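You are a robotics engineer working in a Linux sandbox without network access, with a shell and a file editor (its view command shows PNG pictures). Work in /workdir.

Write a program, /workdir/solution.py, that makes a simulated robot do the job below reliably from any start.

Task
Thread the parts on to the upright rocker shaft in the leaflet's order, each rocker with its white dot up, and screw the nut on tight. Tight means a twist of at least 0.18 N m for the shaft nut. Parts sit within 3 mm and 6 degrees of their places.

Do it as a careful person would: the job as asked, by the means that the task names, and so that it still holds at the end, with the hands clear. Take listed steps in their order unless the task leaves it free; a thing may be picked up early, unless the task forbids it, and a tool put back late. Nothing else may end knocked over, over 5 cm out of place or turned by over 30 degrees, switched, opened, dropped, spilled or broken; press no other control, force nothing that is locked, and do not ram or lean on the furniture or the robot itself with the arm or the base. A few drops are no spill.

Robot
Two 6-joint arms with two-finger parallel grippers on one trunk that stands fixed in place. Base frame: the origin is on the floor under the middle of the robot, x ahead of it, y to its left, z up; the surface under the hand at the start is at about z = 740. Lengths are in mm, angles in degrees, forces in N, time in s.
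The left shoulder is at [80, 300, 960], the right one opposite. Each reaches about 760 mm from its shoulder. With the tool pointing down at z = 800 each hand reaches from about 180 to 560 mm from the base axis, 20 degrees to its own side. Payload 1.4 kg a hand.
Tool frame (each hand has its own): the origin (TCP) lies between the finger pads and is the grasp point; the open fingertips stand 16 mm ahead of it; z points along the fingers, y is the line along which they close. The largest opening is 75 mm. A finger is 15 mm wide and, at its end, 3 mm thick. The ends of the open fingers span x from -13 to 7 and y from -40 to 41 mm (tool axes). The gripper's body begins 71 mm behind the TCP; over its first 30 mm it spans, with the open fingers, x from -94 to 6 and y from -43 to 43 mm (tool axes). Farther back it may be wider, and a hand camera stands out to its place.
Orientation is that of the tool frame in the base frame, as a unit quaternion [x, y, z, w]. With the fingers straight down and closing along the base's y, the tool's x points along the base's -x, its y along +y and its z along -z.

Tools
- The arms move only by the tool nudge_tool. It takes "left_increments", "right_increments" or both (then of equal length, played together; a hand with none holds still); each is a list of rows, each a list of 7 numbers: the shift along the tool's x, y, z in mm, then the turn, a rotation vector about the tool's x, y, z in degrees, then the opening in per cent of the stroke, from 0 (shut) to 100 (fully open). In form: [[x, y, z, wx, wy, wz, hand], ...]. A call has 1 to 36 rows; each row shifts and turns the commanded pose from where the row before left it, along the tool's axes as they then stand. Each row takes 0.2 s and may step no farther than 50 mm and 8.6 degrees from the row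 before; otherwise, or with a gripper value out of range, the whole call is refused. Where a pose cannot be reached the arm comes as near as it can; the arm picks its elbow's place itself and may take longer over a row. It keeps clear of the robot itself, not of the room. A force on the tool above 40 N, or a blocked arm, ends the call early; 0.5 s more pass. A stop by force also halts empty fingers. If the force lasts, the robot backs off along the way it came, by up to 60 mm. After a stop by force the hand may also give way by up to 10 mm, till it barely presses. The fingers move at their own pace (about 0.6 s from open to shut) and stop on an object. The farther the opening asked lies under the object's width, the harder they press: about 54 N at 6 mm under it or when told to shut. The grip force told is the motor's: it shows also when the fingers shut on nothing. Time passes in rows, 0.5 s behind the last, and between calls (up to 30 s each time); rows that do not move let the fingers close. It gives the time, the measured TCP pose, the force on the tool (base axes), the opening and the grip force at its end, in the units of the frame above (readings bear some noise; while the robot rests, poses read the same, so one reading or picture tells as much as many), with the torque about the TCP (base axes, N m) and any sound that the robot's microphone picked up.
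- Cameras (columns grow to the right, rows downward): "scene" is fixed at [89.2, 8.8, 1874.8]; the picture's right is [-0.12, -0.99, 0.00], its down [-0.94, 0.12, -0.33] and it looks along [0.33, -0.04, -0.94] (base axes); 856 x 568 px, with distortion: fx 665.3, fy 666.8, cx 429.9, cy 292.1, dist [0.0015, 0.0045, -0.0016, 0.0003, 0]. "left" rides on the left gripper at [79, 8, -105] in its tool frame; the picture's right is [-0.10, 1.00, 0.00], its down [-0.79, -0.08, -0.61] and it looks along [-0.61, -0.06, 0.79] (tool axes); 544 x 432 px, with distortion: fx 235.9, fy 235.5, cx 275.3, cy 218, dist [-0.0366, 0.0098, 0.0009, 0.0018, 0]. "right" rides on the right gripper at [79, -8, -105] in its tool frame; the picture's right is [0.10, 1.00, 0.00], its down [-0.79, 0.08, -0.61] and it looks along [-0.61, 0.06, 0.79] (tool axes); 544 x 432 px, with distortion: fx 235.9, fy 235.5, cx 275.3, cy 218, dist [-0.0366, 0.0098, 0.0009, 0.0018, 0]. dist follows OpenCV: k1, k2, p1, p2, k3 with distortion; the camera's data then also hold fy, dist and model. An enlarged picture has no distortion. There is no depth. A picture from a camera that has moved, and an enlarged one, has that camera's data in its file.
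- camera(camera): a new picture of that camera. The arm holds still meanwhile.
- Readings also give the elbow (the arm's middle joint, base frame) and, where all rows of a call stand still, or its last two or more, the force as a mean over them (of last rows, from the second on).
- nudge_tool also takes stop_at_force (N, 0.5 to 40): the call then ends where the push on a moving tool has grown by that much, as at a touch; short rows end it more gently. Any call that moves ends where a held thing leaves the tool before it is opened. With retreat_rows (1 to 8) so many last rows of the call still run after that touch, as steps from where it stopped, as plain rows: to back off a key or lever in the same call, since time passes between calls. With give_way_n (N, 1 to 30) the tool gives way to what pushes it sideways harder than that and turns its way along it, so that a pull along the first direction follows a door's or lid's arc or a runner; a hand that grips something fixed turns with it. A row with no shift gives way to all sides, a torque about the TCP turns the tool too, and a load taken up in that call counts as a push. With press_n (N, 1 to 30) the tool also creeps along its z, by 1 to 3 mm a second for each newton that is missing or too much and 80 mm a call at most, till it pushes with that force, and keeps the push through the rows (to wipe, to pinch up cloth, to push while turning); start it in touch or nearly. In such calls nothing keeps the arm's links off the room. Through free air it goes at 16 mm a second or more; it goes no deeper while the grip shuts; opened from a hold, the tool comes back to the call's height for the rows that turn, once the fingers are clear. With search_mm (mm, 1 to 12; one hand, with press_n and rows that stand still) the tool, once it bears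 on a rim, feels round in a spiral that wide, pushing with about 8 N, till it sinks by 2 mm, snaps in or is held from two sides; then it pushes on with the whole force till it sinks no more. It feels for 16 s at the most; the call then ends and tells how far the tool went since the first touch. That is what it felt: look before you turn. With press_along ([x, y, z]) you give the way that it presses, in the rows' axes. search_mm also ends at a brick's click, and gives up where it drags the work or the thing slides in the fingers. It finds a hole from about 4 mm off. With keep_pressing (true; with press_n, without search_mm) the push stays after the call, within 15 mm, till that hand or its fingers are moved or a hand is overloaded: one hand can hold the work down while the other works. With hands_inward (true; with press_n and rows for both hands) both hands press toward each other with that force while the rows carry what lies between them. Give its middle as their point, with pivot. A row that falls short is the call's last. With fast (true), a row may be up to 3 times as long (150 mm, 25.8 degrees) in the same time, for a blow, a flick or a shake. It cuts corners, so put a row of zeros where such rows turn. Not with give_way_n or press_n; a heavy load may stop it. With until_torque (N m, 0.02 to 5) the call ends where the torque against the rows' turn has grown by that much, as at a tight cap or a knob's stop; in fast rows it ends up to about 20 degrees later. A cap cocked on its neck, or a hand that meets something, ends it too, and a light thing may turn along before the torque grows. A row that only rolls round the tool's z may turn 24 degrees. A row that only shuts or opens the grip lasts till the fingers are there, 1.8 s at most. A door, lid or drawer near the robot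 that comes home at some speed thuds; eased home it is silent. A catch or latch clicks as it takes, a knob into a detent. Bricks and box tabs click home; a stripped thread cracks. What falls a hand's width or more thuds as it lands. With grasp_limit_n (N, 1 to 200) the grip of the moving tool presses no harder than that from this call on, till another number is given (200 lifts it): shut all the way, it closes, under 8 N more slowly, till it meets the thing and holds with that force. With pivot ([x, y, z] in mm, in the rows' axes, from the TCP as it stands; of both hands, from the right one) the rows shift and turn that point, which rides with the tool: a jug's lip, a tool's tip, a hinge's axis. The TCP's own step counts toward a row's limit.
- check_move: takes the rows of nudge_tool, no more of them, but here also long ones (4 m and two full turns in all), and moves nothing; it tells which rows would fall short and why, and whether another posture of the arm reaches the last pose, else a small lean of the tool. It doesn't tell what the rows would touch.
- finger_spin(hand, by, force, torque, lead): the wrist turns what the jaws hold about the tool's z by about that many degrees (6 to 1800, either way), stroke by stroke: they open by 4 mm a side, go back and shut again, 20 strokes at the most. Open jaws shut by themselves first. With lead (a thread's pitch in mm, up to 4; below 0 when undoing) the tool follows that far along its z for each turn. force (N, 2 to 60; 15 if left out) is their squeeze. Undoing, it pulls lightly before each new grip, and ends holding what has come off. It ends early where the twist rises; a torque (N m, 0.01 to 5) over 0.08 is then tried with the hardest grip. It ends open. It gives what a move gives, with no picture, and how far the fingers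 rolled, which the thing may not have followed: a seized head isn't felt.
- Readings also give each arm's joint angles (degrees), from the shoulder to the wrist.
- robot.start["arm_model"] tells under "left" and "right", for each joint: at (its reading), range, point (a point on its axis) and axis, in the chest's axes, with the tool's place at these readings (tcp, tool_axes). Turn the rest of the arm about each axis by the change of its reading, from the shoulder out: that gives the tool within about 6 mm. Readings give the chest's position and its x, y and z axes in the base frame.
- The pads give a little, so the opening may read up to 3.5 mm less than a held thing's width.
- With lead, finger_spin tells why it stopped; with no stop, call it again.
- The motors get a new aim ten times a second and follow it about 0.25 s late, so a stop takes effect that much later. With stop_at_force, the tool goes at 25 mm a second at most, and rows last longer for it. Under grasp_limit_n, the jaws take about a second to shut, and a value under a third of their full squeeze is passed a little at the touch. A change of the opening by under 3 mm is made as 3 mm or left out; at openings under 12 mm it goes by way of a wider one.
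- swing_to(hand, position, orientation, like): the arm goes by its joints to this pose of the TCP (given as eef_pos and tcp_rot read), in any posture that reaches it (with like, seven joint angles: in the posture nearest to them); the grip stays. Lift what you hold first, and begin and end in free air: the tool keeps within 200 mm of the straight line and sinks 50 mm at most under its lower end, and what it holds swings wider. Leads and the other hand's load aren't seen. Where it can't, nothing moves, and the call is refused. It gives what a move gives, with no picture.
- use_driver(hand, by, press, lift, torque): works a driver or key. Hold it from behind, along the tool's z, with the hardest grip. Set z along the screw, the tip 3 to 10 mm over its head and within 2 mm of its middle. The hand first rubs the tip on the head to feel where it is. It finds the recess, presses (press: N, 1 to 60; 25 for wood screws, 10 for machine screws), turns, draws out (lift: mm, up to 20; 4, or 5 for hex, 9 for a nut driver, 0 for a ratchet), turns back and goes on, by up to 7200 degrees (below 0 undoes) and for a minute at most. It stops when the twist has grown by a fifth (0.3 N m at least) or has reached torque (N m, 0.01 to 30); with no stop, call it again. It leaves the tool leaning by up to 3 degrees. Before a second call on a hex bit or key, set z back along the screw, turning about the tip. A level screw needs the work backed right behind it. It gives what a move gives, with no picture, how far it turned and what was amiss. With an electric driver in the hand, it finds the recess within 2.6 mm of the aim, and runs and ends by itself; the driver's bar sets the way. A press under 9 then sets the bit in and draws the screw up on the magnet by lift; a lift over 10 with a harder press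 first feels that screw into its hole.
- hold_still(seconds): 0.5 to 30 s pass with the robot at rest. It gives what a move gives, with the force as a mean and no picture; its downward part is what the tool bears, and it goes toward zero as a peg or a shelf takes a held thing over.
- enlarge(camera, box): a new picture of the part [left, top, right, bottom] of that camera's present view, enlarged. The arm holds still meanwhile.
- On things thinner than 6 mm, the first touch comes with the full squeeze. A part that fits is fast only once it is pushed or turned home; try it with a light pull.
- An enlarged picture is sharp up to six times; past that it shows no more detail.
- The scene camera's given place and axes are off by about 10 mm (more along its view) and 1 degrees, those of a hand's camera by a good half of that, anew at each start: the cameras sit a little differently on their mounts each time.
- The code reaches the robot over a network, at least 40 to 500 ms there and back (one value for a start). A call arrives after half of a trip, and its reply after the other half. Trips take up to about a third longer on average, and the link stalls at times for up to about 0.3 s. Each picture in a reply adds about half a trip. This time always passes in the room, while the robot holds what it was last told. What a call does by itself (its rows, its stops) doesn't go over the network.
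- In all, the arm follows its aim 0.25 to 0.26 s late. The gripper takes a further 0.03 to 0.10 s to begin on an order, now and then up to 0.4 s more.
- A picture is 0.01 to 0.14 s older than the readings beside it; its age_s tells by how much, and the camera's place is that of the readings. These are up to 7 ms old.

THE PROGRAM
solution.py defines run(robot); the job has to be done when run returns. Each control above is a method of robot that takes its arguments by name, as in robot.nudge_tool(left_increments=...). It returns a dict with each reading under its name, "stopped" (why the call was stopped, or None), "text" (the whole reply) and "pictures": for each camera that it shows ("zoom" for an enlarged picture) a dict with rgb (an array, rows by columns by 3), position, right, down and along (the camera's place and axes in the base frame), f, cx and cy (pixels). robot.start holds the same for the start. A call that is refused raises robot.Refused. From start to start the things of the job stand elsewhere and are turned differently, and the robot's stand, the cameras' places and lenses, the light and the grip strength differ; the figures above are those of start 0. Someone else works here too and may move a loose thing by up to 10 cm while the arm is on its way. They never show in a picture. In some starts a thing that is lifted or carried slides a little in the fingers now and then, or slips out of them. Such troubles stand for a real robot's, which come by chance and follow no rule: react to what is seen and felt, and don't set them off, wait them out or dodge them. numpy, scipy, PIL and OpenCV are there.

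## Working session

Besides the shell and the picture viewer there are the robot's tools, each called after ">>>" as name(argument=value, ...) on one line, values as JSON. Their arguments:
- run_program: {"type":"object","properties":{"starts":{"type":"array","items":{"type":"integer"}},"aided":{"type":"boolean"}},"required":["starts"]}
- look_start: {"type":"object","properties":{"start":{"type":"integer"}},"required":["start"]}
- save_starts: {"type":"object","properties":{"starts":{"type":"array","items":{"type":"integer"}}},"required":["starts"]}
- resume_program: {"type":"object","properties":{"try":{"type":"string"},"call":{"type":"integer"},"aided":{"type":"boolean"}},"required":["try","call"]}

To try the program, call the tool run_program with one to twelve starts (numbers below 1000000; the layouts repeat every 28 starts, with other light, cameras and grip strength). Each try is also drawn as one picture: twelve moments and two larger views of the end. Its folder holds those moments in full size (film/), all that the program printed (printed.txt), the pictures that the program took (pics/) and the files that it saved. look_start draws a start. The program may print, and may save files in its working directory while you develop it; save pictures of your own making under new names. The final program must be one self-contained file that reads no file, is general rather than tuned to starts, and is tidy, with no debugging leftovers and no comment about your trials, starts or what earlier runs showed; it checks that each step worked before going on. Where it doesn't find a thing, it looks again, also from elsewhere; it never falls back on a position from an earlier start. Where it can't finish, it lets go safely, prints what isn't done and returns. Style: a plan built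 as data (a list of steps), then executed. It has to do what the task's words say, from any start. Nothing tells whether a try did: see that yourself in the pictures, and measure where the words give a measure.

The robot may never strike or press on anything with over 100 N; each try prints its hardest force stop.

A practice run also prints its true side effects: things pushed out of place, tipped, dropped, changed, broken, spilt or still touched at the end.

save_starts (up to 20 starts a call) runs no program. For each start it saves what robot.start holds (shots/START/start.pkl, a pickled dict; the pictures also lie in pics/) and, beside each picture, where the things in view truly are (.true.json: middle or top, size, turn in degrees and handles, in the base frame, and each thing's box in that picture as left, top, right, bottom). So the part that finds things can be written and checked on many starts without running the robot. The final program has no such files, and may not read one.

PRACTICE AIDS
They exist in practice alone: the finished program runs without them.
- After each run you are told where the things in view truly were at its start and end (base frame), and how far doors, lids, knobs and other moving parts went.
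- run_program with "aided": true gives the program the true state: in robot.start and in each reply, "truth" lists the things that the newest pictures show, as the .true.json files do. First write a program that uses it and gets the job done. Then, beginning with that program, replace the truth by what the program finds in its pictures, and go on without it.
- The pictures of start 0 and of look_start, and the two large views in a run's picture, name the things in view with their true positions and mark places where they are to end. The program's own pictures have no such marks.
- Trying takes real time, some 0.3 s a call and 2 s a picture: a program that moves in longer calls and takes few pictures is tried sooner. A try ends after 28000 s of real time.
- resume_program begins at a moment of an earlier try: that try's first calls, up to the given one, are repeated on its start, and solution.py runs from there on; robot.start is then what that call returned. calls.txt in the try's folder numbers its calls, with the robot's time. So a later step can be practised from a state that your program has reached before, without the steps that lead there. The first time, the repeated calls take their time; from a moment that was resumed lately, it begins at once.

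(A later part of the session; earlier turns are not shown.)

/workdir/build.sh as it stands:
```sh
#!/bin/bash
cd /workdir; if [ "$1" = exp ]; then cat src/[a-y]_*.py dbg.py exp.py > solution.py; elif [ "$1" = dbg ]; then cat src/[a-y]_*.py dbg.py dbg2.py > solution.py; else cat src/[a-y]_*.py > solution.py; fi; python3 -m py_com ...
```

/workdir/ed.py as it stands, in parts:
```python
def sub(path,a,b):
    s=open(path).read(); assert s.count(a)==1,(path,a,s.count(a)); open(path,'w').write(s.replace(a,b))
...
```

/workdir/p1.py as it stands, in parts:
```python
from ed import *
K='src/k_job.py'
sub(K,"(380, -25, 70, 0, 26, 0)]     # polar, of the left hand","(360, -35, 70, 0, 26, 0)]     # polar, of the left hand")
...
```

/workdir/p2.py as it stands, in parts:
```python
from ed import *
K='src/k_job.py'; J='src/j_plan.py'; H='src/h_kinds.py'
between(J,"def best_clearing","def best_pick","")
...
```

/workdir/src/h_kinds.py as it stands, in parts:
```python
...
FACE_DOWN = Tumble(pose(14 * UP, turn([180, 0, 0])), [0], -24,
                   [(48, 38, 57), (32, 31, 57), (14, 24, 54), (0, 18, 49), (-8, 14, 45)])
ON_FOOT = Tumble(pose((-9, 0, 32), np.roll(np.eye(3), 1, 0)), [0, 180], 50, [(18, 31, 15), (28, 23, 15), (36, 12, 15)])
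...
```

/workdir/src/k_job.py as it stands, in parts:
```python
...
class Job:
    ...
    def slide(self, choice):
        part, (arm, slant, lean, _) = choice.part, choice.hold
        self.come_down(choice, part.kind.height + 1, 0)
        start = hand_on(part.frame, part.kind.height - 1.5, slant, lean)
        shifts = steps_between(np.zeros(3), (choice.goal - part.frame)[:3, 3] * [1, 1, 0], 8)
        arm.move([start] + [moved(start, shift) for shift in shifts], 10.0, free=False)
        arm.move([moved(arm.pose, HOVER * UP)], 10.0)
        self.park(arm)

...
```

>>> resume_program(try="037_start199", call=43, aided=true)

```text
start 199: the program ran to its end; ended at 272 s after 78 calls; force stops 0; side effects: none; picture: runs/056_start199/film.png
truly, at the start (base frame, mm): inlet rocker middle [277.0, 207.0, 747.0], turned -75.0 degrees; shaft pedestal middle [655.0, 350.0, 749.0], turned 11.0 degrees; exhaust rocker middle [296.0, -23.0, 747.0], turned -17.0 degrees; spacer spring middle [561.0, 93.0, 750.0], turned 175.0 degrees; inlet rocker middle [338.0, 370.0, 747.0], turned 25.0 degrees; shaft pedestal middle [409.0, -103.0, 749.0], turned 55.0 degrees; exhaust rocker middle [265.0, -105.0, 747.0], turned -51.0 degrees; spacer spring middle [507.0, 22.0, 750.0], turned 141.0 degrees; inlet rocker middle [573.0, 285.0, 747.0], turned 93.0 degrees; shaft pedestal middle [389.0, 284.0, 749.0], turned 100.0 degrees; exhaust rocker middle [337.0, 47.0, 747.0], turned 157.0 degrees; end collar middle [589.0, 381.0, 744.0], turned 14.0 degrees; shaft nut middle [488.0, -212.0, 747.0], turned -112.0 degrees; new nozzle middle [435.0, -230.0, 767.0], turned 90.0 degrees; new spacer middle [345.0, -230.0, 746.0], turned 90.0 degrees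; sooty nozzle middle [545.0, -310.0, 767.0], turned 90.0 degrees
truly, at the end (base frame, mm): inlet rocker middle [482.0, 319.0, 747.0], turned -85.0 degrees; shaft pedestal middle [655.0, 350.0, 749.0], turned 11.0 degrees; exhaust rocker middle [296.0, -23.0, 747.0], turned -17.0 degrees; spacer spring middle [561.0, 93.0, 750.0], turned 175.0 degrees; inlet rocker middle [338.0, 370.0, 747.0], turned 25.0 degrees; shaft pedestal middle [409.0, -103.0, 749.0], turned 55.0 degrees; exhaust rocker middle [265.0, -105.0, 747.0], turned -51.0 degrees; spacer spring middle [507.0, 22.0, 750.0], turned 141.0 degrees; inlet rocker middle [573.0, 285.0, 747.0], turned 93.0 degrees; shaft pedestal middle [389.0, 284.0, 749.0], turned 100.0 degrees; exhaust rocker middle [337.0, 47.0, 747.0], turned 157.0 degrees; end collar middle [589.0, 381.0, 744.0], turned 14.0 degrees; shaft nut middle [488.0, -212.0, 747.0], turned -112.0 degrees; scrap tray middle [405.0, -650.0, 755.0], turned -90.0 degrees
truly, parts that move: right spares cupboard door turns from 0 (shut) to 105 (open) degrees: 0 at the start, 0 to 0 on the way, 0 at the end
[121] cpu 14
```

```bash
cd /workdir && grep -E "choice|PRINT|## AT|NOW" runs/056*/log.txt | cut -c1-100
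```

```text
## choice roll blue inlet rocker [276. 208.] -75 left (0, -24, 0) m4.0 (15.0, 0.0, 0.0, 0.0, 0.0) cp
## AT up pad [ 3. 64.] part [ 3.  2. 61.] tilt 0 o 24.1 gf 58.4 Fz -4.1
## AT w0 pad [46. 37.] part [45. -3. 39.] tilt 80 o 24.1 gf 58.2 Fz 2.1
## AT light pad [45. 36.] part [45. -4. 37.] tilt 80 o 24.8 gf 6.6 Fz 2.5
## AT w pad [33. 33.] part [34. -2. 35.] tilt 81 o 24.8 gf 6.8 Fz 2.0
## AT w pad [22. 32.] part [23.  1. 35.] tilt 91 o 24.8 gf 5.7 Fz 2.2
## AT w pad [ 4. 24.] part [ 4.  3. 31.] tilt 123 o 24.8 gf 5.6 Fz 0.3
## AT w pad [-7. 16.] part [-7.  3. 22.] tilt 148 o 24.8 gf 5.0 Fz -3.0
## AT open pad [-7. 16.] part [-15.  -3.   7.] tilt 180 o 47.7 gf 0.0 Fz -1.4
## NOW [('inl', 271.0, 222.0, 747.0, 96.0, 180)]
## choice lay blue inlet rocker [271. 219.] 96 left (180, 20, 0) m1.6 (array([484., 334.]), 90) cpu3
## NOW [('inl', 485.0, 336.0, 747.0, 90.0, 180)]
## choice roll blue inlet rocker [481. 331.] 90 left (0, -24, 0) m5.9 (15.0, 0.0, 0.0, 0.0, 0.0) cpu
## AT up pad [ 1. 62.] part [ 1. -1. 60.] tilt 180 o 24.1 gf 58.1 Fz -2.5
## AT w0 pad [47. 34.] part [47.  6. 35.] tilt 100 o 24.1 gf 57.4 Fz -0.5
## AT light pad [47. 34.] part [47.  6. 35.] tilt 100 o 24.8 gf 6.0 Fz 1.2
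## AT w pad [34. 34.] part [34.  1. 35.] tilt 99 o 24.8 gf 7.2 Fz 1.5
## AT w pad [22. 33.] part [22. -1. 35.] tilt 96 o 24.8 gf 5.5 Fz 2.5
## AT w pad [ 7. 31.] part [ 7. -2. 34.] tilt 73 o 24.8 gf 4.4 Fz 2.3
## AT w pad [-6. 18.] part [-9. -2. 21.] tilt 31 o 24.8 gf 4.7 Fz -1.4
## AT open pad [-7. 18.] part [-18.   2.   7.] tilt 0 o 47.7 gf 0.3 Fz 0.2
## NOW []
## PRINT cpu 14
```

```bash
cd /workdir && python3 - <<'E'
from ed import sub
sub('src/h_kinds.py',"[(48, 38, 57), (32, 31, 57), (14, 24, 54), (0, 18, 49), (-8, 14, 45)]","[(48, 38, 57), (36, 30, 57), (16, 23, 54), (0, 17, 49), (-10, 14, 45)]")
sub('src/k_job.py',"part.kind.height - 1.5, slant","part.kind.height - 1, slant")
E
./build.sh dbg; awk 'length>120{print FILENAME": "FNR": "length}' src/*.py; rm -rf src_v6; cp -r src src_v6; cat st1.py | head -30
```

```text
import re,glob,sys,ast,numpy as np
from collections import defaultdict
E=defaultdict(list); M=defaultdict(list)
for d in sorted(sum([glob.glob(f'runs/{p}*') for p in sys.argv[1:]],[])):
    base=-135 if int(d.split('start')[1])%28==23 else -90
    out=[];last=None
    for l in open(d+'/log.txt'):
        m=re.match(r'## STEP (\d+)',l)
        if m: step=int(m[1])
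        m=re.match(r'## stack (.*?) \[\s*(\S+)\s+(\S+)\s*\] truth (.*)',l)
        if m and ('rocker' in m[1] or 'ped' in m[1]):
            T=ast.literal_eval(m[4]); n=(step-4)//2+1
            if len(T)<n: continue
            t=T[n-1][2]-base; me=float(m[3])
            out.append(f"{n}:{me:.1f}/{t:.0f}")
            M[m[1]].append(me-t)
            if step%2==0: E[n].append(t)
    print(d[5:],' '.join(out))
for k,v in M.items(): print(k,np.mean(v).round(2),np.std(v).round(2))
for k,v in sorted(E.items()): print(k,np.median(v),np.round(v).astype(int))
```

>>> run_program(starts=[197,205,207,224,226,232,234,236], aided=true)

```text
start 197: the program ran to its end; ended at 438 s after 206 calls; force stops 0; side effects: none; picture: runs/057_start197/film.png
truly, at the start (base frame, mm): inlet rocker middle [328.0, -122.0, 747.0], turned 132.0 degrees; shaft pedestal middle [619.0, -9.0, 749.0], turned 156.0 degrees; exhaust rocker middle [390.0, -262.0, 747.0], turned 1.0 degrees; spacer spring middle [364.0, 125.0, 750.0], turned -72.0 degrees; inlet rocker middle [527.0, 100.0, 747.0], turned 99.0 degrees; shaft pedestal middle [402.0, -357.0, 749.0], turned -149.0 degrees; exhaust rocker middle [513.0, -189.0, 747.0], turned -13.0 degrees; spacer spring middle [414.0, -168.0, 750.0], turned 9.0 degrees; inlet rocker middle [464.0, 54.0, 747.0], turned 90.0 degrees; shaft pedestal middle [692.0, 101.0, 749.0], turned -168.0 degrees; exhaust rocker middle [586.0, -106.0, 747.0], turned 84.0 degrees; end collar middle [355.0, 78.0, 744.0], turned -51.0 degrees; shaft nut middle [347.0, -16.0, 747.0], turned -24.0 degrees; new spacer middle [395.0, -430.0, 746.0], turned 90.0 degrees; new nozzle middle [485.0, -430.0, 767.0], turned 90.0 degrees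; sooty nozzle middle [595.0, -510.0, 767.0], turned 90.0 degrees
truly, at the end (base frame, mm): inlet rocker middle [456.0, -62.0, 777.0], turned -80.0 degrees; shaft pedestal middle [619.0, -9.0, 749.0], turned 156.0 degrees; exhaust rocker middle [390.0, -262.0, 747.0], turned 1.0 degrees; spacer spring middle [364.0, 125.0, 750.0], turned -72.0 degrees; inlet rocker middle [527.0, 100.0, 747.0], turned 99.0 degrees; shaft pedestal middle [402.0, -357.0, 749.0], turned -149.0 degrees; exhaust rocker middle [513.0, -189.0, 747.0], turned -13.0 degrees; spacer spring middle [414.0, -168.0, 750.0], turned 9.0 degrees; inlet rocker middle [464.0, 54.0, 747.0], turned 90.0 degrees; shaft pedestal middle [625.0, 97.0, 749.0], turned 130.0 degrees; exhaust rocker middle [586.0, -106.0, 747.0], turned 84.0 degrees; end collar middle [355.0, 78.0, 744.0], turned -51.0 degrees; shaft nut middle [347.0, -16.0, 747.0], turned -24.0 degrees; new spacer middle [395.0, -430.0, 746.0], turned 90.0 degrees; right spares cupboard door middle [529.0, 588.0, 920.0], turned to 0.0 degrees (shut 0.0, open 105.0)
truly, parts that move: right spares cupboard door turns from 0 (shut) to 105 (open) degrees: 0 at the start, 0 to 0 on the way, 0 at the end
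[206] Not done: set the blue inlet rocker in its place, thread on a pedestal, set the pedestal in its place, thread on a red exhaust rocker, set the red exhaust rocker in its place, thread on a spring, set the spring in its place, thread on a blue inlet rocker, set the blue inlet rocker in its place, thread on a pedestal, set the pedestal in its place, thread on a red exhaust rocker, set the red exhaust rocker in its place, thread on a spring, set the spring in its place, thread on a blue inlet rocker, set the blue inlet rocker in its place, thread on a pedestal, set the pedestal in its place, thread on a red exhaust rocker, set the red exhaust rocker in its place, thread on a collar, set the collar in its place, start the nut on its thread, screw the nut on tight
[206] cpu 78

start 205: the program ran to its end; ended at 778 s after 328 calls; force stops 0; side effects: none; picture: runs/057_start205/film.png
truly, at the start (base frame, mm): inlet rocker middle [436.0, -27.0, 747.0], turned -11.0 degrees; shaft pedestal middle [424.0, 88.0, 749.0], turned 128.0 degrees; exhaust rocker middle [302.0, -415.0, 747.0], turned -175.0 degrees; spacer spring middle [413.0, -231.0, 750.0], turned -126.0 degrees; inlet rocker middle [328.0, 109.0, 747.0], turned -30.0 degrees; shaft pedestal middle [530.0, -5.0, 749.0], turned -129.0 degrees; exhaust rocker middle [625.0, -350.0, 747.0], turned -175.0 degrees; spacer spring middle [275.0, -120.0, 750.0], turned 34.0 degrees; inlet rocker middle [433.0, -298.0, 747.0], turned 54.0 degrees; shaft pedestal middle [531.0, 105.0, 749.0], turned -73.0 degrees; exhaust rocker middle [260.0, -257.0, 747.0], turned -58.0 degrees; end collar middle [336.0, 9.0, 744.0], turned 131.0 degrees; shaft nut middle [498.0, -144.0, 747.0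], turned 81.0 degrees; new nozzle middle [435.0, -480.0, 767.0], turned 90.0 degrees; new spacer middle [345.0, -480.0, 746.0], turned 90.0 degrees; rusty spacer middle [535.0, -480.0, 746.0], turned 90.0 degrees
truly, at the end (base frame, mm): 
truly, parts that move: right spares cupboard door turns from 0 (shut) to 105 (open) degrees: 0 at the start, 0 to 0 on the way, 0 at the end
[74] thread on a blue inlet rocker: the left hand was stopped: stopped in row 5 (left hand): the held thing left the tool; the commanded pose is now the measured one
[102] thread on a blue inlet rocker: the blue inlet rocker is not where it lay
[328] Not done: set the pedestal in its place, thread on a red exhaust rocker, set the red exhaust rocker in its place, thread on a spring, set the spring in its place, thread on a blue inlet rocker, set the blue inlet rocker in its place, thread on a pedestal, set the pedestal in its place, thread on a red exhaust rocker, set the red exhaust rocker in its place, thread on a spring, set the spring in its place, thread on a blue inlet rocker, set the blue inlet rocker in its place, thread on a pedestal, set the pedestal in its place, thread on a red exhaust rocker, set the red exhaust rocker in its place, thread on a collar, set the collar in its place, start the nut on its thread, screw the nut on tight
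[328] cpu 185

start 207: the program ran to its end; ended at 1748 s after 750 calls; force stops 0; side effects: none; picture: runs/057_start207/film.png
truly, at the start (base frame, mm): inlet rocker middle [471.0, 7.0, 747.0], turned 122.0 degrees; shaft pedestal middle [595.0, -136.0, 749.0], turned -170.0 degrees; exhaust rocker middle [304.0, -100.0, 747.0], turned 69.0 degrees; spacer spring middle [411.0, 111.0, 750.0], turned -108.0 degrees; inlet rocker middle [541.0, 58.0, 747.0], turned -92.0 degrees; shaft pedestal middle [264.0, -229.0, 749.0], turned -111.0 degrees; exhaust rocker middle [561.0, -278.0, 747.0], turned -176.0 degrees; spacer spring middle [388.0, -363.0, 750.0], turned 52.0 degrees; inlet rocker middle [574.0, -53.0, 747.0], turned 101.0 degrees; shaft pedestal middle [483.0, -140.0, 749.0], turned 24.0 degrees; exhaust rocker middle [477.0, -275.0, 747.0], turned 120.0 degrees; end collar middle [380.0, -204.0, 744.0], turned 37.0 degrees; shaft nut middle [471.0, -358.0, 747.0], turned 24.0 degrees; new nozzle middle [435.0, -480.0, 767.0], turned 90.0 degrees; new spacer middle [345.0, -480.0, 746.0], turned 90.0 degrees; rusty spacer middle [535.0, -480.0, 746.0], turned 90.0 degrees
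truly, at the end (base frame, mm): inlet rocker middle [405.0, -112.0, 843.0], turned -91.0 degrees; shaft pedestal middle [396.0, -111.0, 859.0], turned -87.0 degrees; exhaust rocker middle [406.0, -115.0, 941.0], turned -92.0 degrees; spacer spring middle [405.0, -110.0, 892.0], turned -169.0 degrees; inlet rocker middle [405.0, -113.0, 777.0], turned -89.0 degrees; shaft pedestal middle [396.0, -110.0, 925.0], turned -92.0 degrees; exhaust rocker middle [406.0, -114.0, 809.0], turned -89.0 degrees; spacer spring middle [405.0, -110.0, 826.0], turned 57.0 degrees; inlet rocker middle [406.0, -113.0, 909.0], turned -91.0 degrees; shaft pedestal middle [396.0, -110.0, 793.0], turned -89.0 degrees; exhaust rocker middle [406.0, -114.0, 875.0], turned -91.0 degrees; end collar middle [405.0, -110.0, 952.0], turned -45.0 degrees; shaft nut middle [405.0, -110.0, 963.0], turned 59.0 degrees; new spacer middle [345.0, -480.0, 746.0], turned 90.0 degrees; right spares cupboard door middle [479.0, 538.0, 920.0], turned to 0.0 degrees (shut 0.0, open 105.0); new nozzle middle [435.0, -480.0, 767.0], turned 90.0 degrees
truly, parts that move: right spares cupboard door turns from 0 (shut) to 105 (open) degrees: 0 at the start, 0 to 0 on the way, 0 at the end
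[261] thread on a pedestal: the pedestal is not where it lay
[337] thread on a red exhaust rocker: the red exhaust rocker is not to be made out in the hand
[537] thread on a red exhaust rocker: the left hand was stopped: stopped in row 7 (left hand): the held thing left the tool; the commanded pose is now the measured one
[750] cpu 215

start 224: the program ran to its end; ended at 1275 s after 624 calls; force stops 0; side effects: none; picture: runs/057_start224/film.png
truly, at the start (base frame, mm): inlet rocker middle [346.0, -67.0, 747.0], turned -80.0 degrees; shaft pedestal middle [657.0, -161.0, 749.0], turned -23.0 degrees; exhaust rocker middle [399.0, -400.0, 747.0], turned 170.0 degrees; spacer spring middle [352.0, 98.0, 750.0], turned -87.0 degrees; inlet rocker middle [493.0, 109.0, 747.0], turned 135.0 degrees; shaft pedestal middle [484.0, -419.0, 749.0], turned -110.0 degrees; exhaust rocker middle [451.0, -292.0, 747.0], turned 150.0 degrees; spacer spring middle [420.0, -33.0, 750.0], turned -115.0 degrees; inlet rocker middle [486.0, 9.0, 747.0], turned -66.0 degrees; shaft pedestal middle [649.0, 25.0, 749.0], turned -65.0 degrees; exhaust rocker middle [587.0, -348.0, 747.0], turned 113.0 degrees; end collar middle [573.0, -224.0, 744.0], turned 168.0 degrees; shaft nut middle [329.0, -185.0, 747.0], turned -61.0 degrees; new spacer middle [445.0, -480.0, 746.0], turned 90.0 degrees; new nozzle middle [535.0, -480.0, 767.0], turned 90.0 degrees; right spares cupboard door middle [579.0, 538.0, 920.0], turned to 0.0 degrees (shut 0.0, open 105.0)
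truly, at the end (base frame, mm): inlet rocker middle [506.0, -112.0, 777.0], turned -89.0 degrees; shaft pedestal middle [496.0, -110.0, 859.0], turned -92.0 degrees; exhaust rocker middle [506.0, -114.0, 809.0], turned -90.0 degrees; spacer spring middle [505.0, -110.0, 826.0], turned -131.0 degrees; inlet rocker middle [506.0, -112.0, 909.0], turned -92.0 degrees; shaft pedestal middle [496.0, -110.0, 793.0], turned -89.0 degrees; exhaust rocker middle [505.0, -114.0, 875.0], turned -91.0 degrees; spacer spring middle [505.0, -110.0, 892.0], turned -162.0 degrees; inlet rocker middle [505.0, -113.0, 843.0], turned -92.0 degrees; shaft pedestal middle [496.0, -109.0, 925.0], turned -93.0 degrees; exhaust rocker middle [506.0, -114.0, 941.0], turned -94.0 degrees; end collar middle [505.0, -110.0, 952.0], turned 161.0 degrees; shaft nut middle [505.0, -110.0, 963.0], turned -122.0 degrees; new spacer middle [445.0, -480.0, 746.0], turned 90.0 degrees
truly, parts that move: right spares cupboard door turns from 0 (shut) to 105 (open) degrees: 0 at the start, 0 to 0 on the way, 0 at the end
[624] cpu 106

start 226: the program ran to its end; ended at 1810 s after 862 calls; force stops 0; side effects: none; picture: runs/057_start226/film.png
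truly, at the start (base frame, mm): inlet rocker middle [512.0, 92.0, 747.0], turned 135.0 degrees; shaft pedestal middle [320.0, 188.0, 749.0], turned -82.0 degrees; exhaust rocker middle [274.0, -207.0, 747.0], turned 136.0 degrees; spacer spring middle [309.0, 36.0, 750.0], turned -92.0 degrees; inlet rocker middle [639.0, 214.0, 747.0], turned -34.0 degrees; shaft pedestal middle [296.0, -109.0, 749.0], turned 145.0 degrees; exhaust rocker middle [454.0, -214.0, 747.0], turned -167.0 degrees; spacer spring middle [291.0, 265.0, 750.0], turned -9.0 degrees; inlet rocker middle [500.0, -68.0, 747.0], turned 6.0 degrees; shaft pedestal middle [429.0, 177.0, 749.0], turned 31.0 degrees; exhaust rocker middle [534.0, -235.0, 747.0], turned -89.0 degrees; end collar middle [500.0, -15.0, 744.0], turned -62.0 degrees; shaft nut middle [579.0, 0.0, 747.0], turned -127.0 degrees; new nozzle middle [435.0, -330.0, 767.0], turned 90.0 degrees; new spacer middle [345.0, -330.0, 746.0], turned 90.0 degrees; rusty spacer middle [535.0, -330.0, 746.0], turned 90.0 degrees
truly, at the end (base frame, mm): inlet rocker middle [406.0, 38.0, 843.0], turned -89.0 degrees; shaft pedestal middle [396.0, 40.0, 793.0], turned -90.0 degrees; exhaust rocker middle [406.0, 36.0, 875.0], turned -87.0 degrees; spacer spring middle [405.0, 40.0, 826.0], turned -109.0 degrees; inlet rocker middle [620.0, 209.0, 753.0], turned 53.0 degrees; shaft pedestal middle [396.0, 40.0, 859.0], turned -89.0 degrees; exhaust rocker middle [406.0, 36.0, 809.0], turned -88.0 degrees; spacer spring middle [405.0, 40.0, 892.0], turned -62.0 degrees; inlet rocker middle [406.0, 38.0, 777.0], turned -89.0 degrees; shaft pedestal middle [429.0, 177.0, 749.0], turned 31.0 degrees; exhaust rocker middle [534.0, -235.0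, 747.0], turned -89.0 degrees; end collar middle [500.0, -15.0, 744.0], turned -62.0 degrees; shaft nut middle [579.0, 0.0, 747.0], turned -127.0 degrees; new spacer middle [345.0, -330.0, 746.0], turned 90.0 degrees; right spares cupboard door middle [479.0, 688.0, 920.0], turned to 0.0 degrees (shut 0.0, open 105.0)
truly, parts that move: right spares cupboard door turns from 0 (shut) to 105 (open) degrees: 0 at the start, 0 to 0 on the way, 0 at the end
[60] thread on a blue inlet rocker: the left hand was stopped: stopped in row 5 (left hand): the held thing left the tool; the commanded pose is now the measured one
[155] set the pedestal in its place: the pedestal is not to be made out on the shaft
[349] thread on a red exhaust rocker: the right hand was stopped: stopped in row 7 (right hand): the held thing left the tool; the commanded pose is now the measured one
[465] thread on a blue inlet rocker: no blue inlet rocker is to be seen
[522] thread on a blue inlet rocker: no blue inlet rocker is to be seen
[575] thread on a blue inlet rocker: no blue inlet rocker is to be seen
[628] thread on a blue inlet rocker: no blue inlet rocker is to be seen
[683] thread on a blue inlet rocker: no blue inlet rocker is to be seen
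[736] thread on a blue inlet rocker: no blue inlet rocker is to be seen
[792] thread on a blue inlet rocker: no blue inlet rocker is to be seen
[847] thread on a blue inlet rocker: no blue inlet rocker is to be seen
[862] Not done: thread on a blue inlet rocker, set the blue inlet rocker in its place, thread on a pedestal, set the pedestal in its place, thread on a red exhaust rocker, set the red exhaust rocker in its place, thread on a collar, set the collar in its place, start the nut on its thread, screw the nut on tight
[862] cpu 857

start 232: the program ran to its end; ended at 1317 s after 618 calls; force stops 0; side effects: none; picture: runs/057_start232/film.png
truly, at the start (base frame, mm): inlet rocker middle [261.0, 205.0, 747.0], turned 115.0 degrees; shaft pedestal middle [472.0, 262.0, 749.0], turned -10.0 degrees; exhaust rocker middle [414.0, -214.0, 747.0], turned -35.0 degrees; spacer spring middle [335.0, 227.0, 750.0], turned -108.0 degrees; inlet rocker middle [303.0, 315.0, 747.0], turned -32.0 degrees; shaft pedestal middle [556.0, -57.0, 749.0], turned 3.0 degrees; exhaust rocker middle [564.0, 59.0, 747.0], turned 118.0 degrees; spacer spring middle [298.0, 81.0, 750.0], turned 140.0 degrees; inlet rocker middle [397.0, -40.0, 747.0], turned -142.0 degrees; shaft pedestal middle [394.0, 335.0, 749.0], turned -38.0 degrees; exhaust rocker middle [506.0, 159.0, 747.0], turned 109.0 degrees; end collar middle [430.0, 201.0, 744.0], turned 180.0 degrees; shaft nut middle [293.0, -19.0, 747.0], turned 100.0 degrees; new nozzle middle [435.0, -280.0, 767.0], turned 90.0 degrees; new spacer middle [345.0, -280.0, 746.0], turned 90.0 degrees; rusty spacer middle [535.0, -280.0, 746.0], turned 90.0 degrees
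truly, at the end (base frame, mm): inlet rocker middle [405.0, 87.0, 909.0], turned -90.0 degrees; shaft pedestal middle [396.0, 90.0, 925.0], turned -91.0 degrees; exhaust rocker middle [406.0, 86.0, 809.0], turned -92.0 degrees; spacer spring middle [405.0, 90.0, 892.0], turned -120.0 degrees; inlet rocker middle [405.0, 88.0, 843.0], turned -90.0 degrees; shaft pedestal middle [396.0, 90.0, 859.0], turned -92.0 degrees; exhaust rocker middle [406.0, 86.0, 875.0], turned -89.0 degrees; spacer spring middle [405.0, 90.0, 826.0], turned 114.0 degrees; inlet rocker middle [406.0, 88.0, 777.0], turned -88.0 degrees; shaft pedestal middle [396.0, 90.0, 793.0], turned -90.0 degrees; exhaust rocker middle [406.0, 86.0, 941.0], turned -91.0 degrees; end collar middle [405.0, 90.0, 952.0], turned 113.0 degrees; shaft nut middle [405.0, 90.0, 963.0], turned 120.0 degrees; scrap tray middle [405.0, -700.0, 755.0], turned -90.0 degrees; right spares cupboard door middle [479.0, 738.0, 920.0], turned to 0.0 degrees (shut 0.0, open 105.0)
truly, parts that move: right spares cupboard door turns from 0 (shut) to 105 (open) degrees: 0 at the start, 0 to 0 on the way, 0 at the end
[618] cpu 119

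start 234: the program ran to its end; ended at 1405 s after 623 calls; force stops 0; side effects: none; picture: runs/057_start234/film.png
truly, at the start (base frame, mm): inlet rocker middle [508.0, 92.0, 747.0], turned 22.0 degrees; shaft pedestal middle [382.0, 257.0, 749.0], turned -105.0 degrees; exhaust rocker middle [343.0, -222.0, 747.0], turned -54.0 degrees; spacer spring middle [262.0, -182.0, 750.0], turned -114.0 degrees; inlet rocker middle [618.0, 252.0, 747.0], turned 80.0 degrees; shaft pedestal middle [448.0, -141.0, 749.0], turned -173.0 degrees; exhaust rocker middle [318.0, -74.0, 747.0], turned 179.0 degrees; spacer spring middle [321.0, 97.0, 750.0], turned -11.0 degrees; inlet rocker middle [309.0, 167.0, 747.0], turned 20.0 degrees; shaft pedestal middle [548.0, 260.0, 749.0], turned -169.0 degrees; exhaust rocker middle [529.0, 163.0, 747.0], turned 180.0 degrees; end collar middle [521.0, -28.0, 744.0], turned -42.0 degrees; shaft nut middle [531.0, -127.0, 747.0], turned 172.0 degrees; new nozzle middle [435.0, -330.0, 767.0], turned 90.0 degrees; new spacer middle [345.0, -330.0, 746.0], turned 90.0 degrees; rusty spacer middle [535.0, -330.0, 746.0], turned 90.0 degrees
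truly, at the end (base frame, mm): inlet rocker middle [405.0, 38.0, 777.0], turned -89.0 degrees; shaft pedestal middle [396.0, 40.0, 793.0], turned -90.0 degrees; exhaust rocker middle [406.0, 36.0, 809.0], turned -90.0 degrees; spacer spring middle [405.0, 39.0, 892.0], turned -106.0 degrees; inlet rocker middle [406.0, 37.0, 909.0], turned -91.0 degrees; shaft pedestal middle [396.0, 40.0, 925.0], turned -91.0 degrees; exhaust rocker middle [405.0, 36.0, 875.0], turned -91.0 degrees; spacer spring middle [405.0, 40.0, 826.0], turned -38.0 degrees; inlet rocker middle [406.0, 37.0, 843.0], turned -90.0 degrees; shaft pedestal middle [395.0, 40.0, 859.0], turned -91.0 degrees; exhaust rocker middle [406.0, 36.0, 941.0], turned -92.0 degrees; end collar middle [405.0, 40.0, 952.0], turned -63.0 degrees; shaft nut middle [405.0, 40.0, 963.0], turned -143.0 degrees; new spacer middle [345.0, -330.0, 746.0], turned 90.0 degrees; right spares cupboard door middle [479.0, 688.0, 920.0], turned to 0.0 degrees (shut 0.0, open 105.0)
truly, parts that move: right spares cupboard door turns from 0 (shut) to 105 (open) degrees: 0 at the start, 0 to 0 on the way, 0 at the end
[188] thread on a blue inlet rocker: the blue inlet rocker is not where it lay
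[623] cpu 148

start 236: the program ran to its end; ended at 1123 s after 434 calls; force stops 0; side effects: none; picture: runs/057_start236/film.png
truly, at the start (base frame, mm): inlet rocker middle [543.0, -93.0, 747.0], turned 30.0 degrees; shaft pedestal middle [558.0, 104.0, 749.0], turned 171.0 degrees; exhaust rocker middle [327.0, -83.0, 747.0], turned -66.0 degrees; spacer spring middle [249.0, 66.0, 750.0], turned -31.0 degrees; inlet rocker middle [443.0, 102.0, 747.0], turned -75.0 degrees; shaft pedestal middle [489.0, -304.0, 749.0], turned 135.0 degrees; exhaust rocker middle [339.0, -335.0, 747.0], turned 25.0 degrees; inlet rocker middle [381.0, 158.0, 747.0], turned 102.0 degrees; shaft pedestal middle [302.0, 148.0, 749.0], turned -118.0 degrees; exhaust rocker middle [348.0, -179.0, 747.0], turned -163.0 degrees; end collar middle [481.0, -26.0, 744.0], turned -41.0 degrees; shaft nut middle [577.0, -237.0, 747.0], turned -178.0 degrees; new nozzle middle [435.0, -430.0, 767.0], turned 90.0 degrees; new spacer middle [345.0, -430.0, 746.0], turned 90.0 degrees; rusty spacer middle [535.0, -430.0, 746.0], turned 90.0 degrees; sooty nozzle middle [545.0, -510.0, 767.0], turned 90.0 degrees
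truly, at the end (base frame, mm): inlet rocker middle [543.0, -93.0, 747.0], turned 30.0 degrees; shaft pedestal middle [558.0, 104.0, 749.0], turned 171.0 degrees; exhaust rocker middle [327.0, -83.0, 747.0], turned -66.0 degrees; inlet rocker middle [406.0, -63.0, 777.0], turned -89.0 degrees; shaft pedestal middle [489.0, -304.0, 749.0], turned 135.0 degrees; exhaust rocker middle [339.0, -335.0, 747.0], turned 25.0 degrees; spacer spring middle [254.0, -44.0, 750.0], turned 167.0 degrees; inlet rocker middle [405.0, -63.0, 791.0], turned -89.0 degrees; exhaust rocker middle [348.0, -179.0, 747.0], turned -163.0 degrees; end collar middle [481.0, -26.0, 744.0], turned -41.0 degrees; shaft nut middle [577.0, -237.0, 747.0], turned -178.0 degrees; new spacer middle [345.0, -430.0, 746.0], turned 90.0 degrees; right spares cupboard door middle [479.0, 588.0, 920.0], turned to 0.0 degrees (shut 0.0, open 105.0)
truly, parts that move: right spares cupboard door turns from 0 (shut) to 105 (open) degrees: 0 at the start, 0 to 0 on the way, 0 at the end
[66] thread on a blue inlet rocker: no hand can take a blue inlet rocker from where it lies
[180] thread on a blue inlet rocker: the blue inlet rocker does not go down the shaft
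[229] thread on a blue inlet rocker: no hand can take a blue inlet rocker from where it lies
[283] thread on a blue inlet rocker: no hand can take a blue inlet rocker from where it lies
[333] thread on a blue inlet rocker: no hand can take a blue inlet rocker from where it lies
[379] thread on a blue inlet rocker: no hand can take a blue inlet rocker from where it lies
[429] thread on a blue inlet rocker: no hand can take a blue inlet rocker from where it lies
[434] Not done: thread on a blue inlet rocker, set the blue inlet rocker in its place, thread on a pedestal, set the pedestal in its place, thread on a red exhaust rocker, set the red exhaust rocker in its place, thread on a spring, set the spring in its place, thread on a blue inlet rocker, set the blue inlet rocker in its place, thread on a pedestal, set the pedestal in its place, thread on a red exhaust rocker, set the red exhaust rocker in its place, thread on a spring, set the spring in its place, thread on a blue inlet rocker, set the blue inlet rocker in its place, thread on a pedestal, set the pedestal in its place, thread on a red exhaust rocker, set the red exhaust rocker in its place, thread on a collar, set the collar in its place, start the nut on its thread, screw the nut on tight
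[434] cpu 585
```

```bash
cd /workdir && ls && wc -l src/*.py && cat build.sh lg.sh resume.sh wr.sh
```

```text
C2.pkl
W.pkl
__pycache__
base0.py
body.pkl
build.sh
dbg.py
dbg2.py
dev.py
dots.pkl
ed.py
exp.py
exp_back.py
exp_drop.py
exp_flip.py
exp_foot.py
exp_jam.py
exp_nut.py
exp_nut2.py
exp_one.py
exp_spr.py
exp_thread.py
foot.pkl
fr.pkl
id1.pkl
id2.pkl
kin0.py
kin_12.pkl
kin_14.pkl
kin_2.pkl
kinres.pkl
lg.sh
lib0.py
meas.py
meas2.py
mk.py
mont.py
o1.txt
o2.txt
o24.txt
p1.py
p2.py
p3.py
pics
r_new.pkl
r_old.pkl
resume.sh
routes.pkl
runs
shots
solution.py
src
src_v1
src_v2
src_v3
src_v4
src_v5
src_v6
st1.py
st2.py
start0
t1.py
t10.py
t11.py
t12.py
t13.py
t14.py
t15.py
t16.py
t17.py
t18.py
t19.py
t2.py
t20.py
t21.py
t22.py
t23.py
t24.py
t25.py
t26.py
t27.py
t3.py
t30.py
t31.py
t4.py
t40.py
t41.py
t42.py
t43.py
t44.py
t45.py
t46.py
t5.py
t50.py
t51.py
t52.py
t53.py
t6.py
t60.py
t61.py
t62.py
t63.py
t64.py
t65.py
t66.py
t67.py
t7.py
t70.py
t71.py
t72.py
t73.py
t74.py
t75.py
t76.py
t77.py
t78.py
t79.py
t8.py
t9.py
tune.py
view
wr.sh
   82 src/a_geom.py
  160 src/b_shapes.py
  180 src/c_fit.py
   67 src/d_reach.py
  136 src/e_room.py
  280 src/f_arm.py
   93 src/g_chart.py
  116 src/h_kinds.py
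  162 src/i_bench.py
  229 src/j_plan.py
  499 src/k_job.py
 2004 total
#!/bin/bash
cd /workdir; if [ "$1" = exp ]; then cat src/[a-y]_*.py dbg.py exp.py > solution.py; elif [ "$1" = dbg ]; then cat src/[a-y]_*.py dbg.py dbg2.py > solution.py; else cat src/[a-y]_*.py > solution.py; fi; python3 -m py_compile solution.py
#!/bin/bash
# compact log: lg.sh RUN from to   (call numbers)
python3 - "$@" <<'PY'
import sys,re,glob
d=glob.glob(f'/workdir/runs/{sys.argv[1]}*')[0]; a,b=(int(x) for x in sys.argv[2:4]); only=len(sys.argv)>4; n=0; out=[]
for l in open(d+'/log.txt'):
    l=l.rstrip(); m=re.match(r'(\d+) ',l)
    if m: n=int(m[1])
    if not a<=n<=b: continue
    if m and (' enlarge ' in l or ' camera ' in l): continue
    l=re.sub(r'\[\s+','[',re.sub(r'\s+',' ',l)).replace(' heard=None','').replace(' stop=None','').replace(' {}','').replace("'grasp_limit_n': ",'N').replace('array','')
    l=re.sub(r' pos\[[^]]*\]','',l).replace(', ',' ').replace('. ',' ').replace('.]',']')
    if l.startswith(' >'):
        if not only: out[-1]+=l
    elif not(only and m and 'stop=' not in l and 'heard' not in l): out.append(l[:200] if not only else f'{n} '+l[:170])
print('\n'.join(out))
PY
#!/bin/bash
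# resume.sh RUN STEP [expfile] : debug build that goes on from that step
cd /workdir; ./build.sh dbg; f=$(ls runs/$1*/state_$(printf %02d $2)_*.z | head -1); n=$(echo $f | sed 's/.*_\([0-9]*\)\.z/\1/')
echo "RESUME=($2,$n,'$(base64 -w0 $f)')" >> solution.py; [ -n "$3" ] && cat $3 >> solution.py; echo "resume $(dirname $f | xargs basename) call $n"
#!/bin/bash
for d in runs/$1*; do echo ${d:5} $(grep -E "WRING|AFTER" $d/log.txt | sed -E "s/[(',)]//g; s/\.0\b//g; s/## //; s/before.*//; s/end -?[0-9]+ //; s/WRING/|/; s/AFTER//" | tr '\n' ' ' | cut -c1-230); done
```

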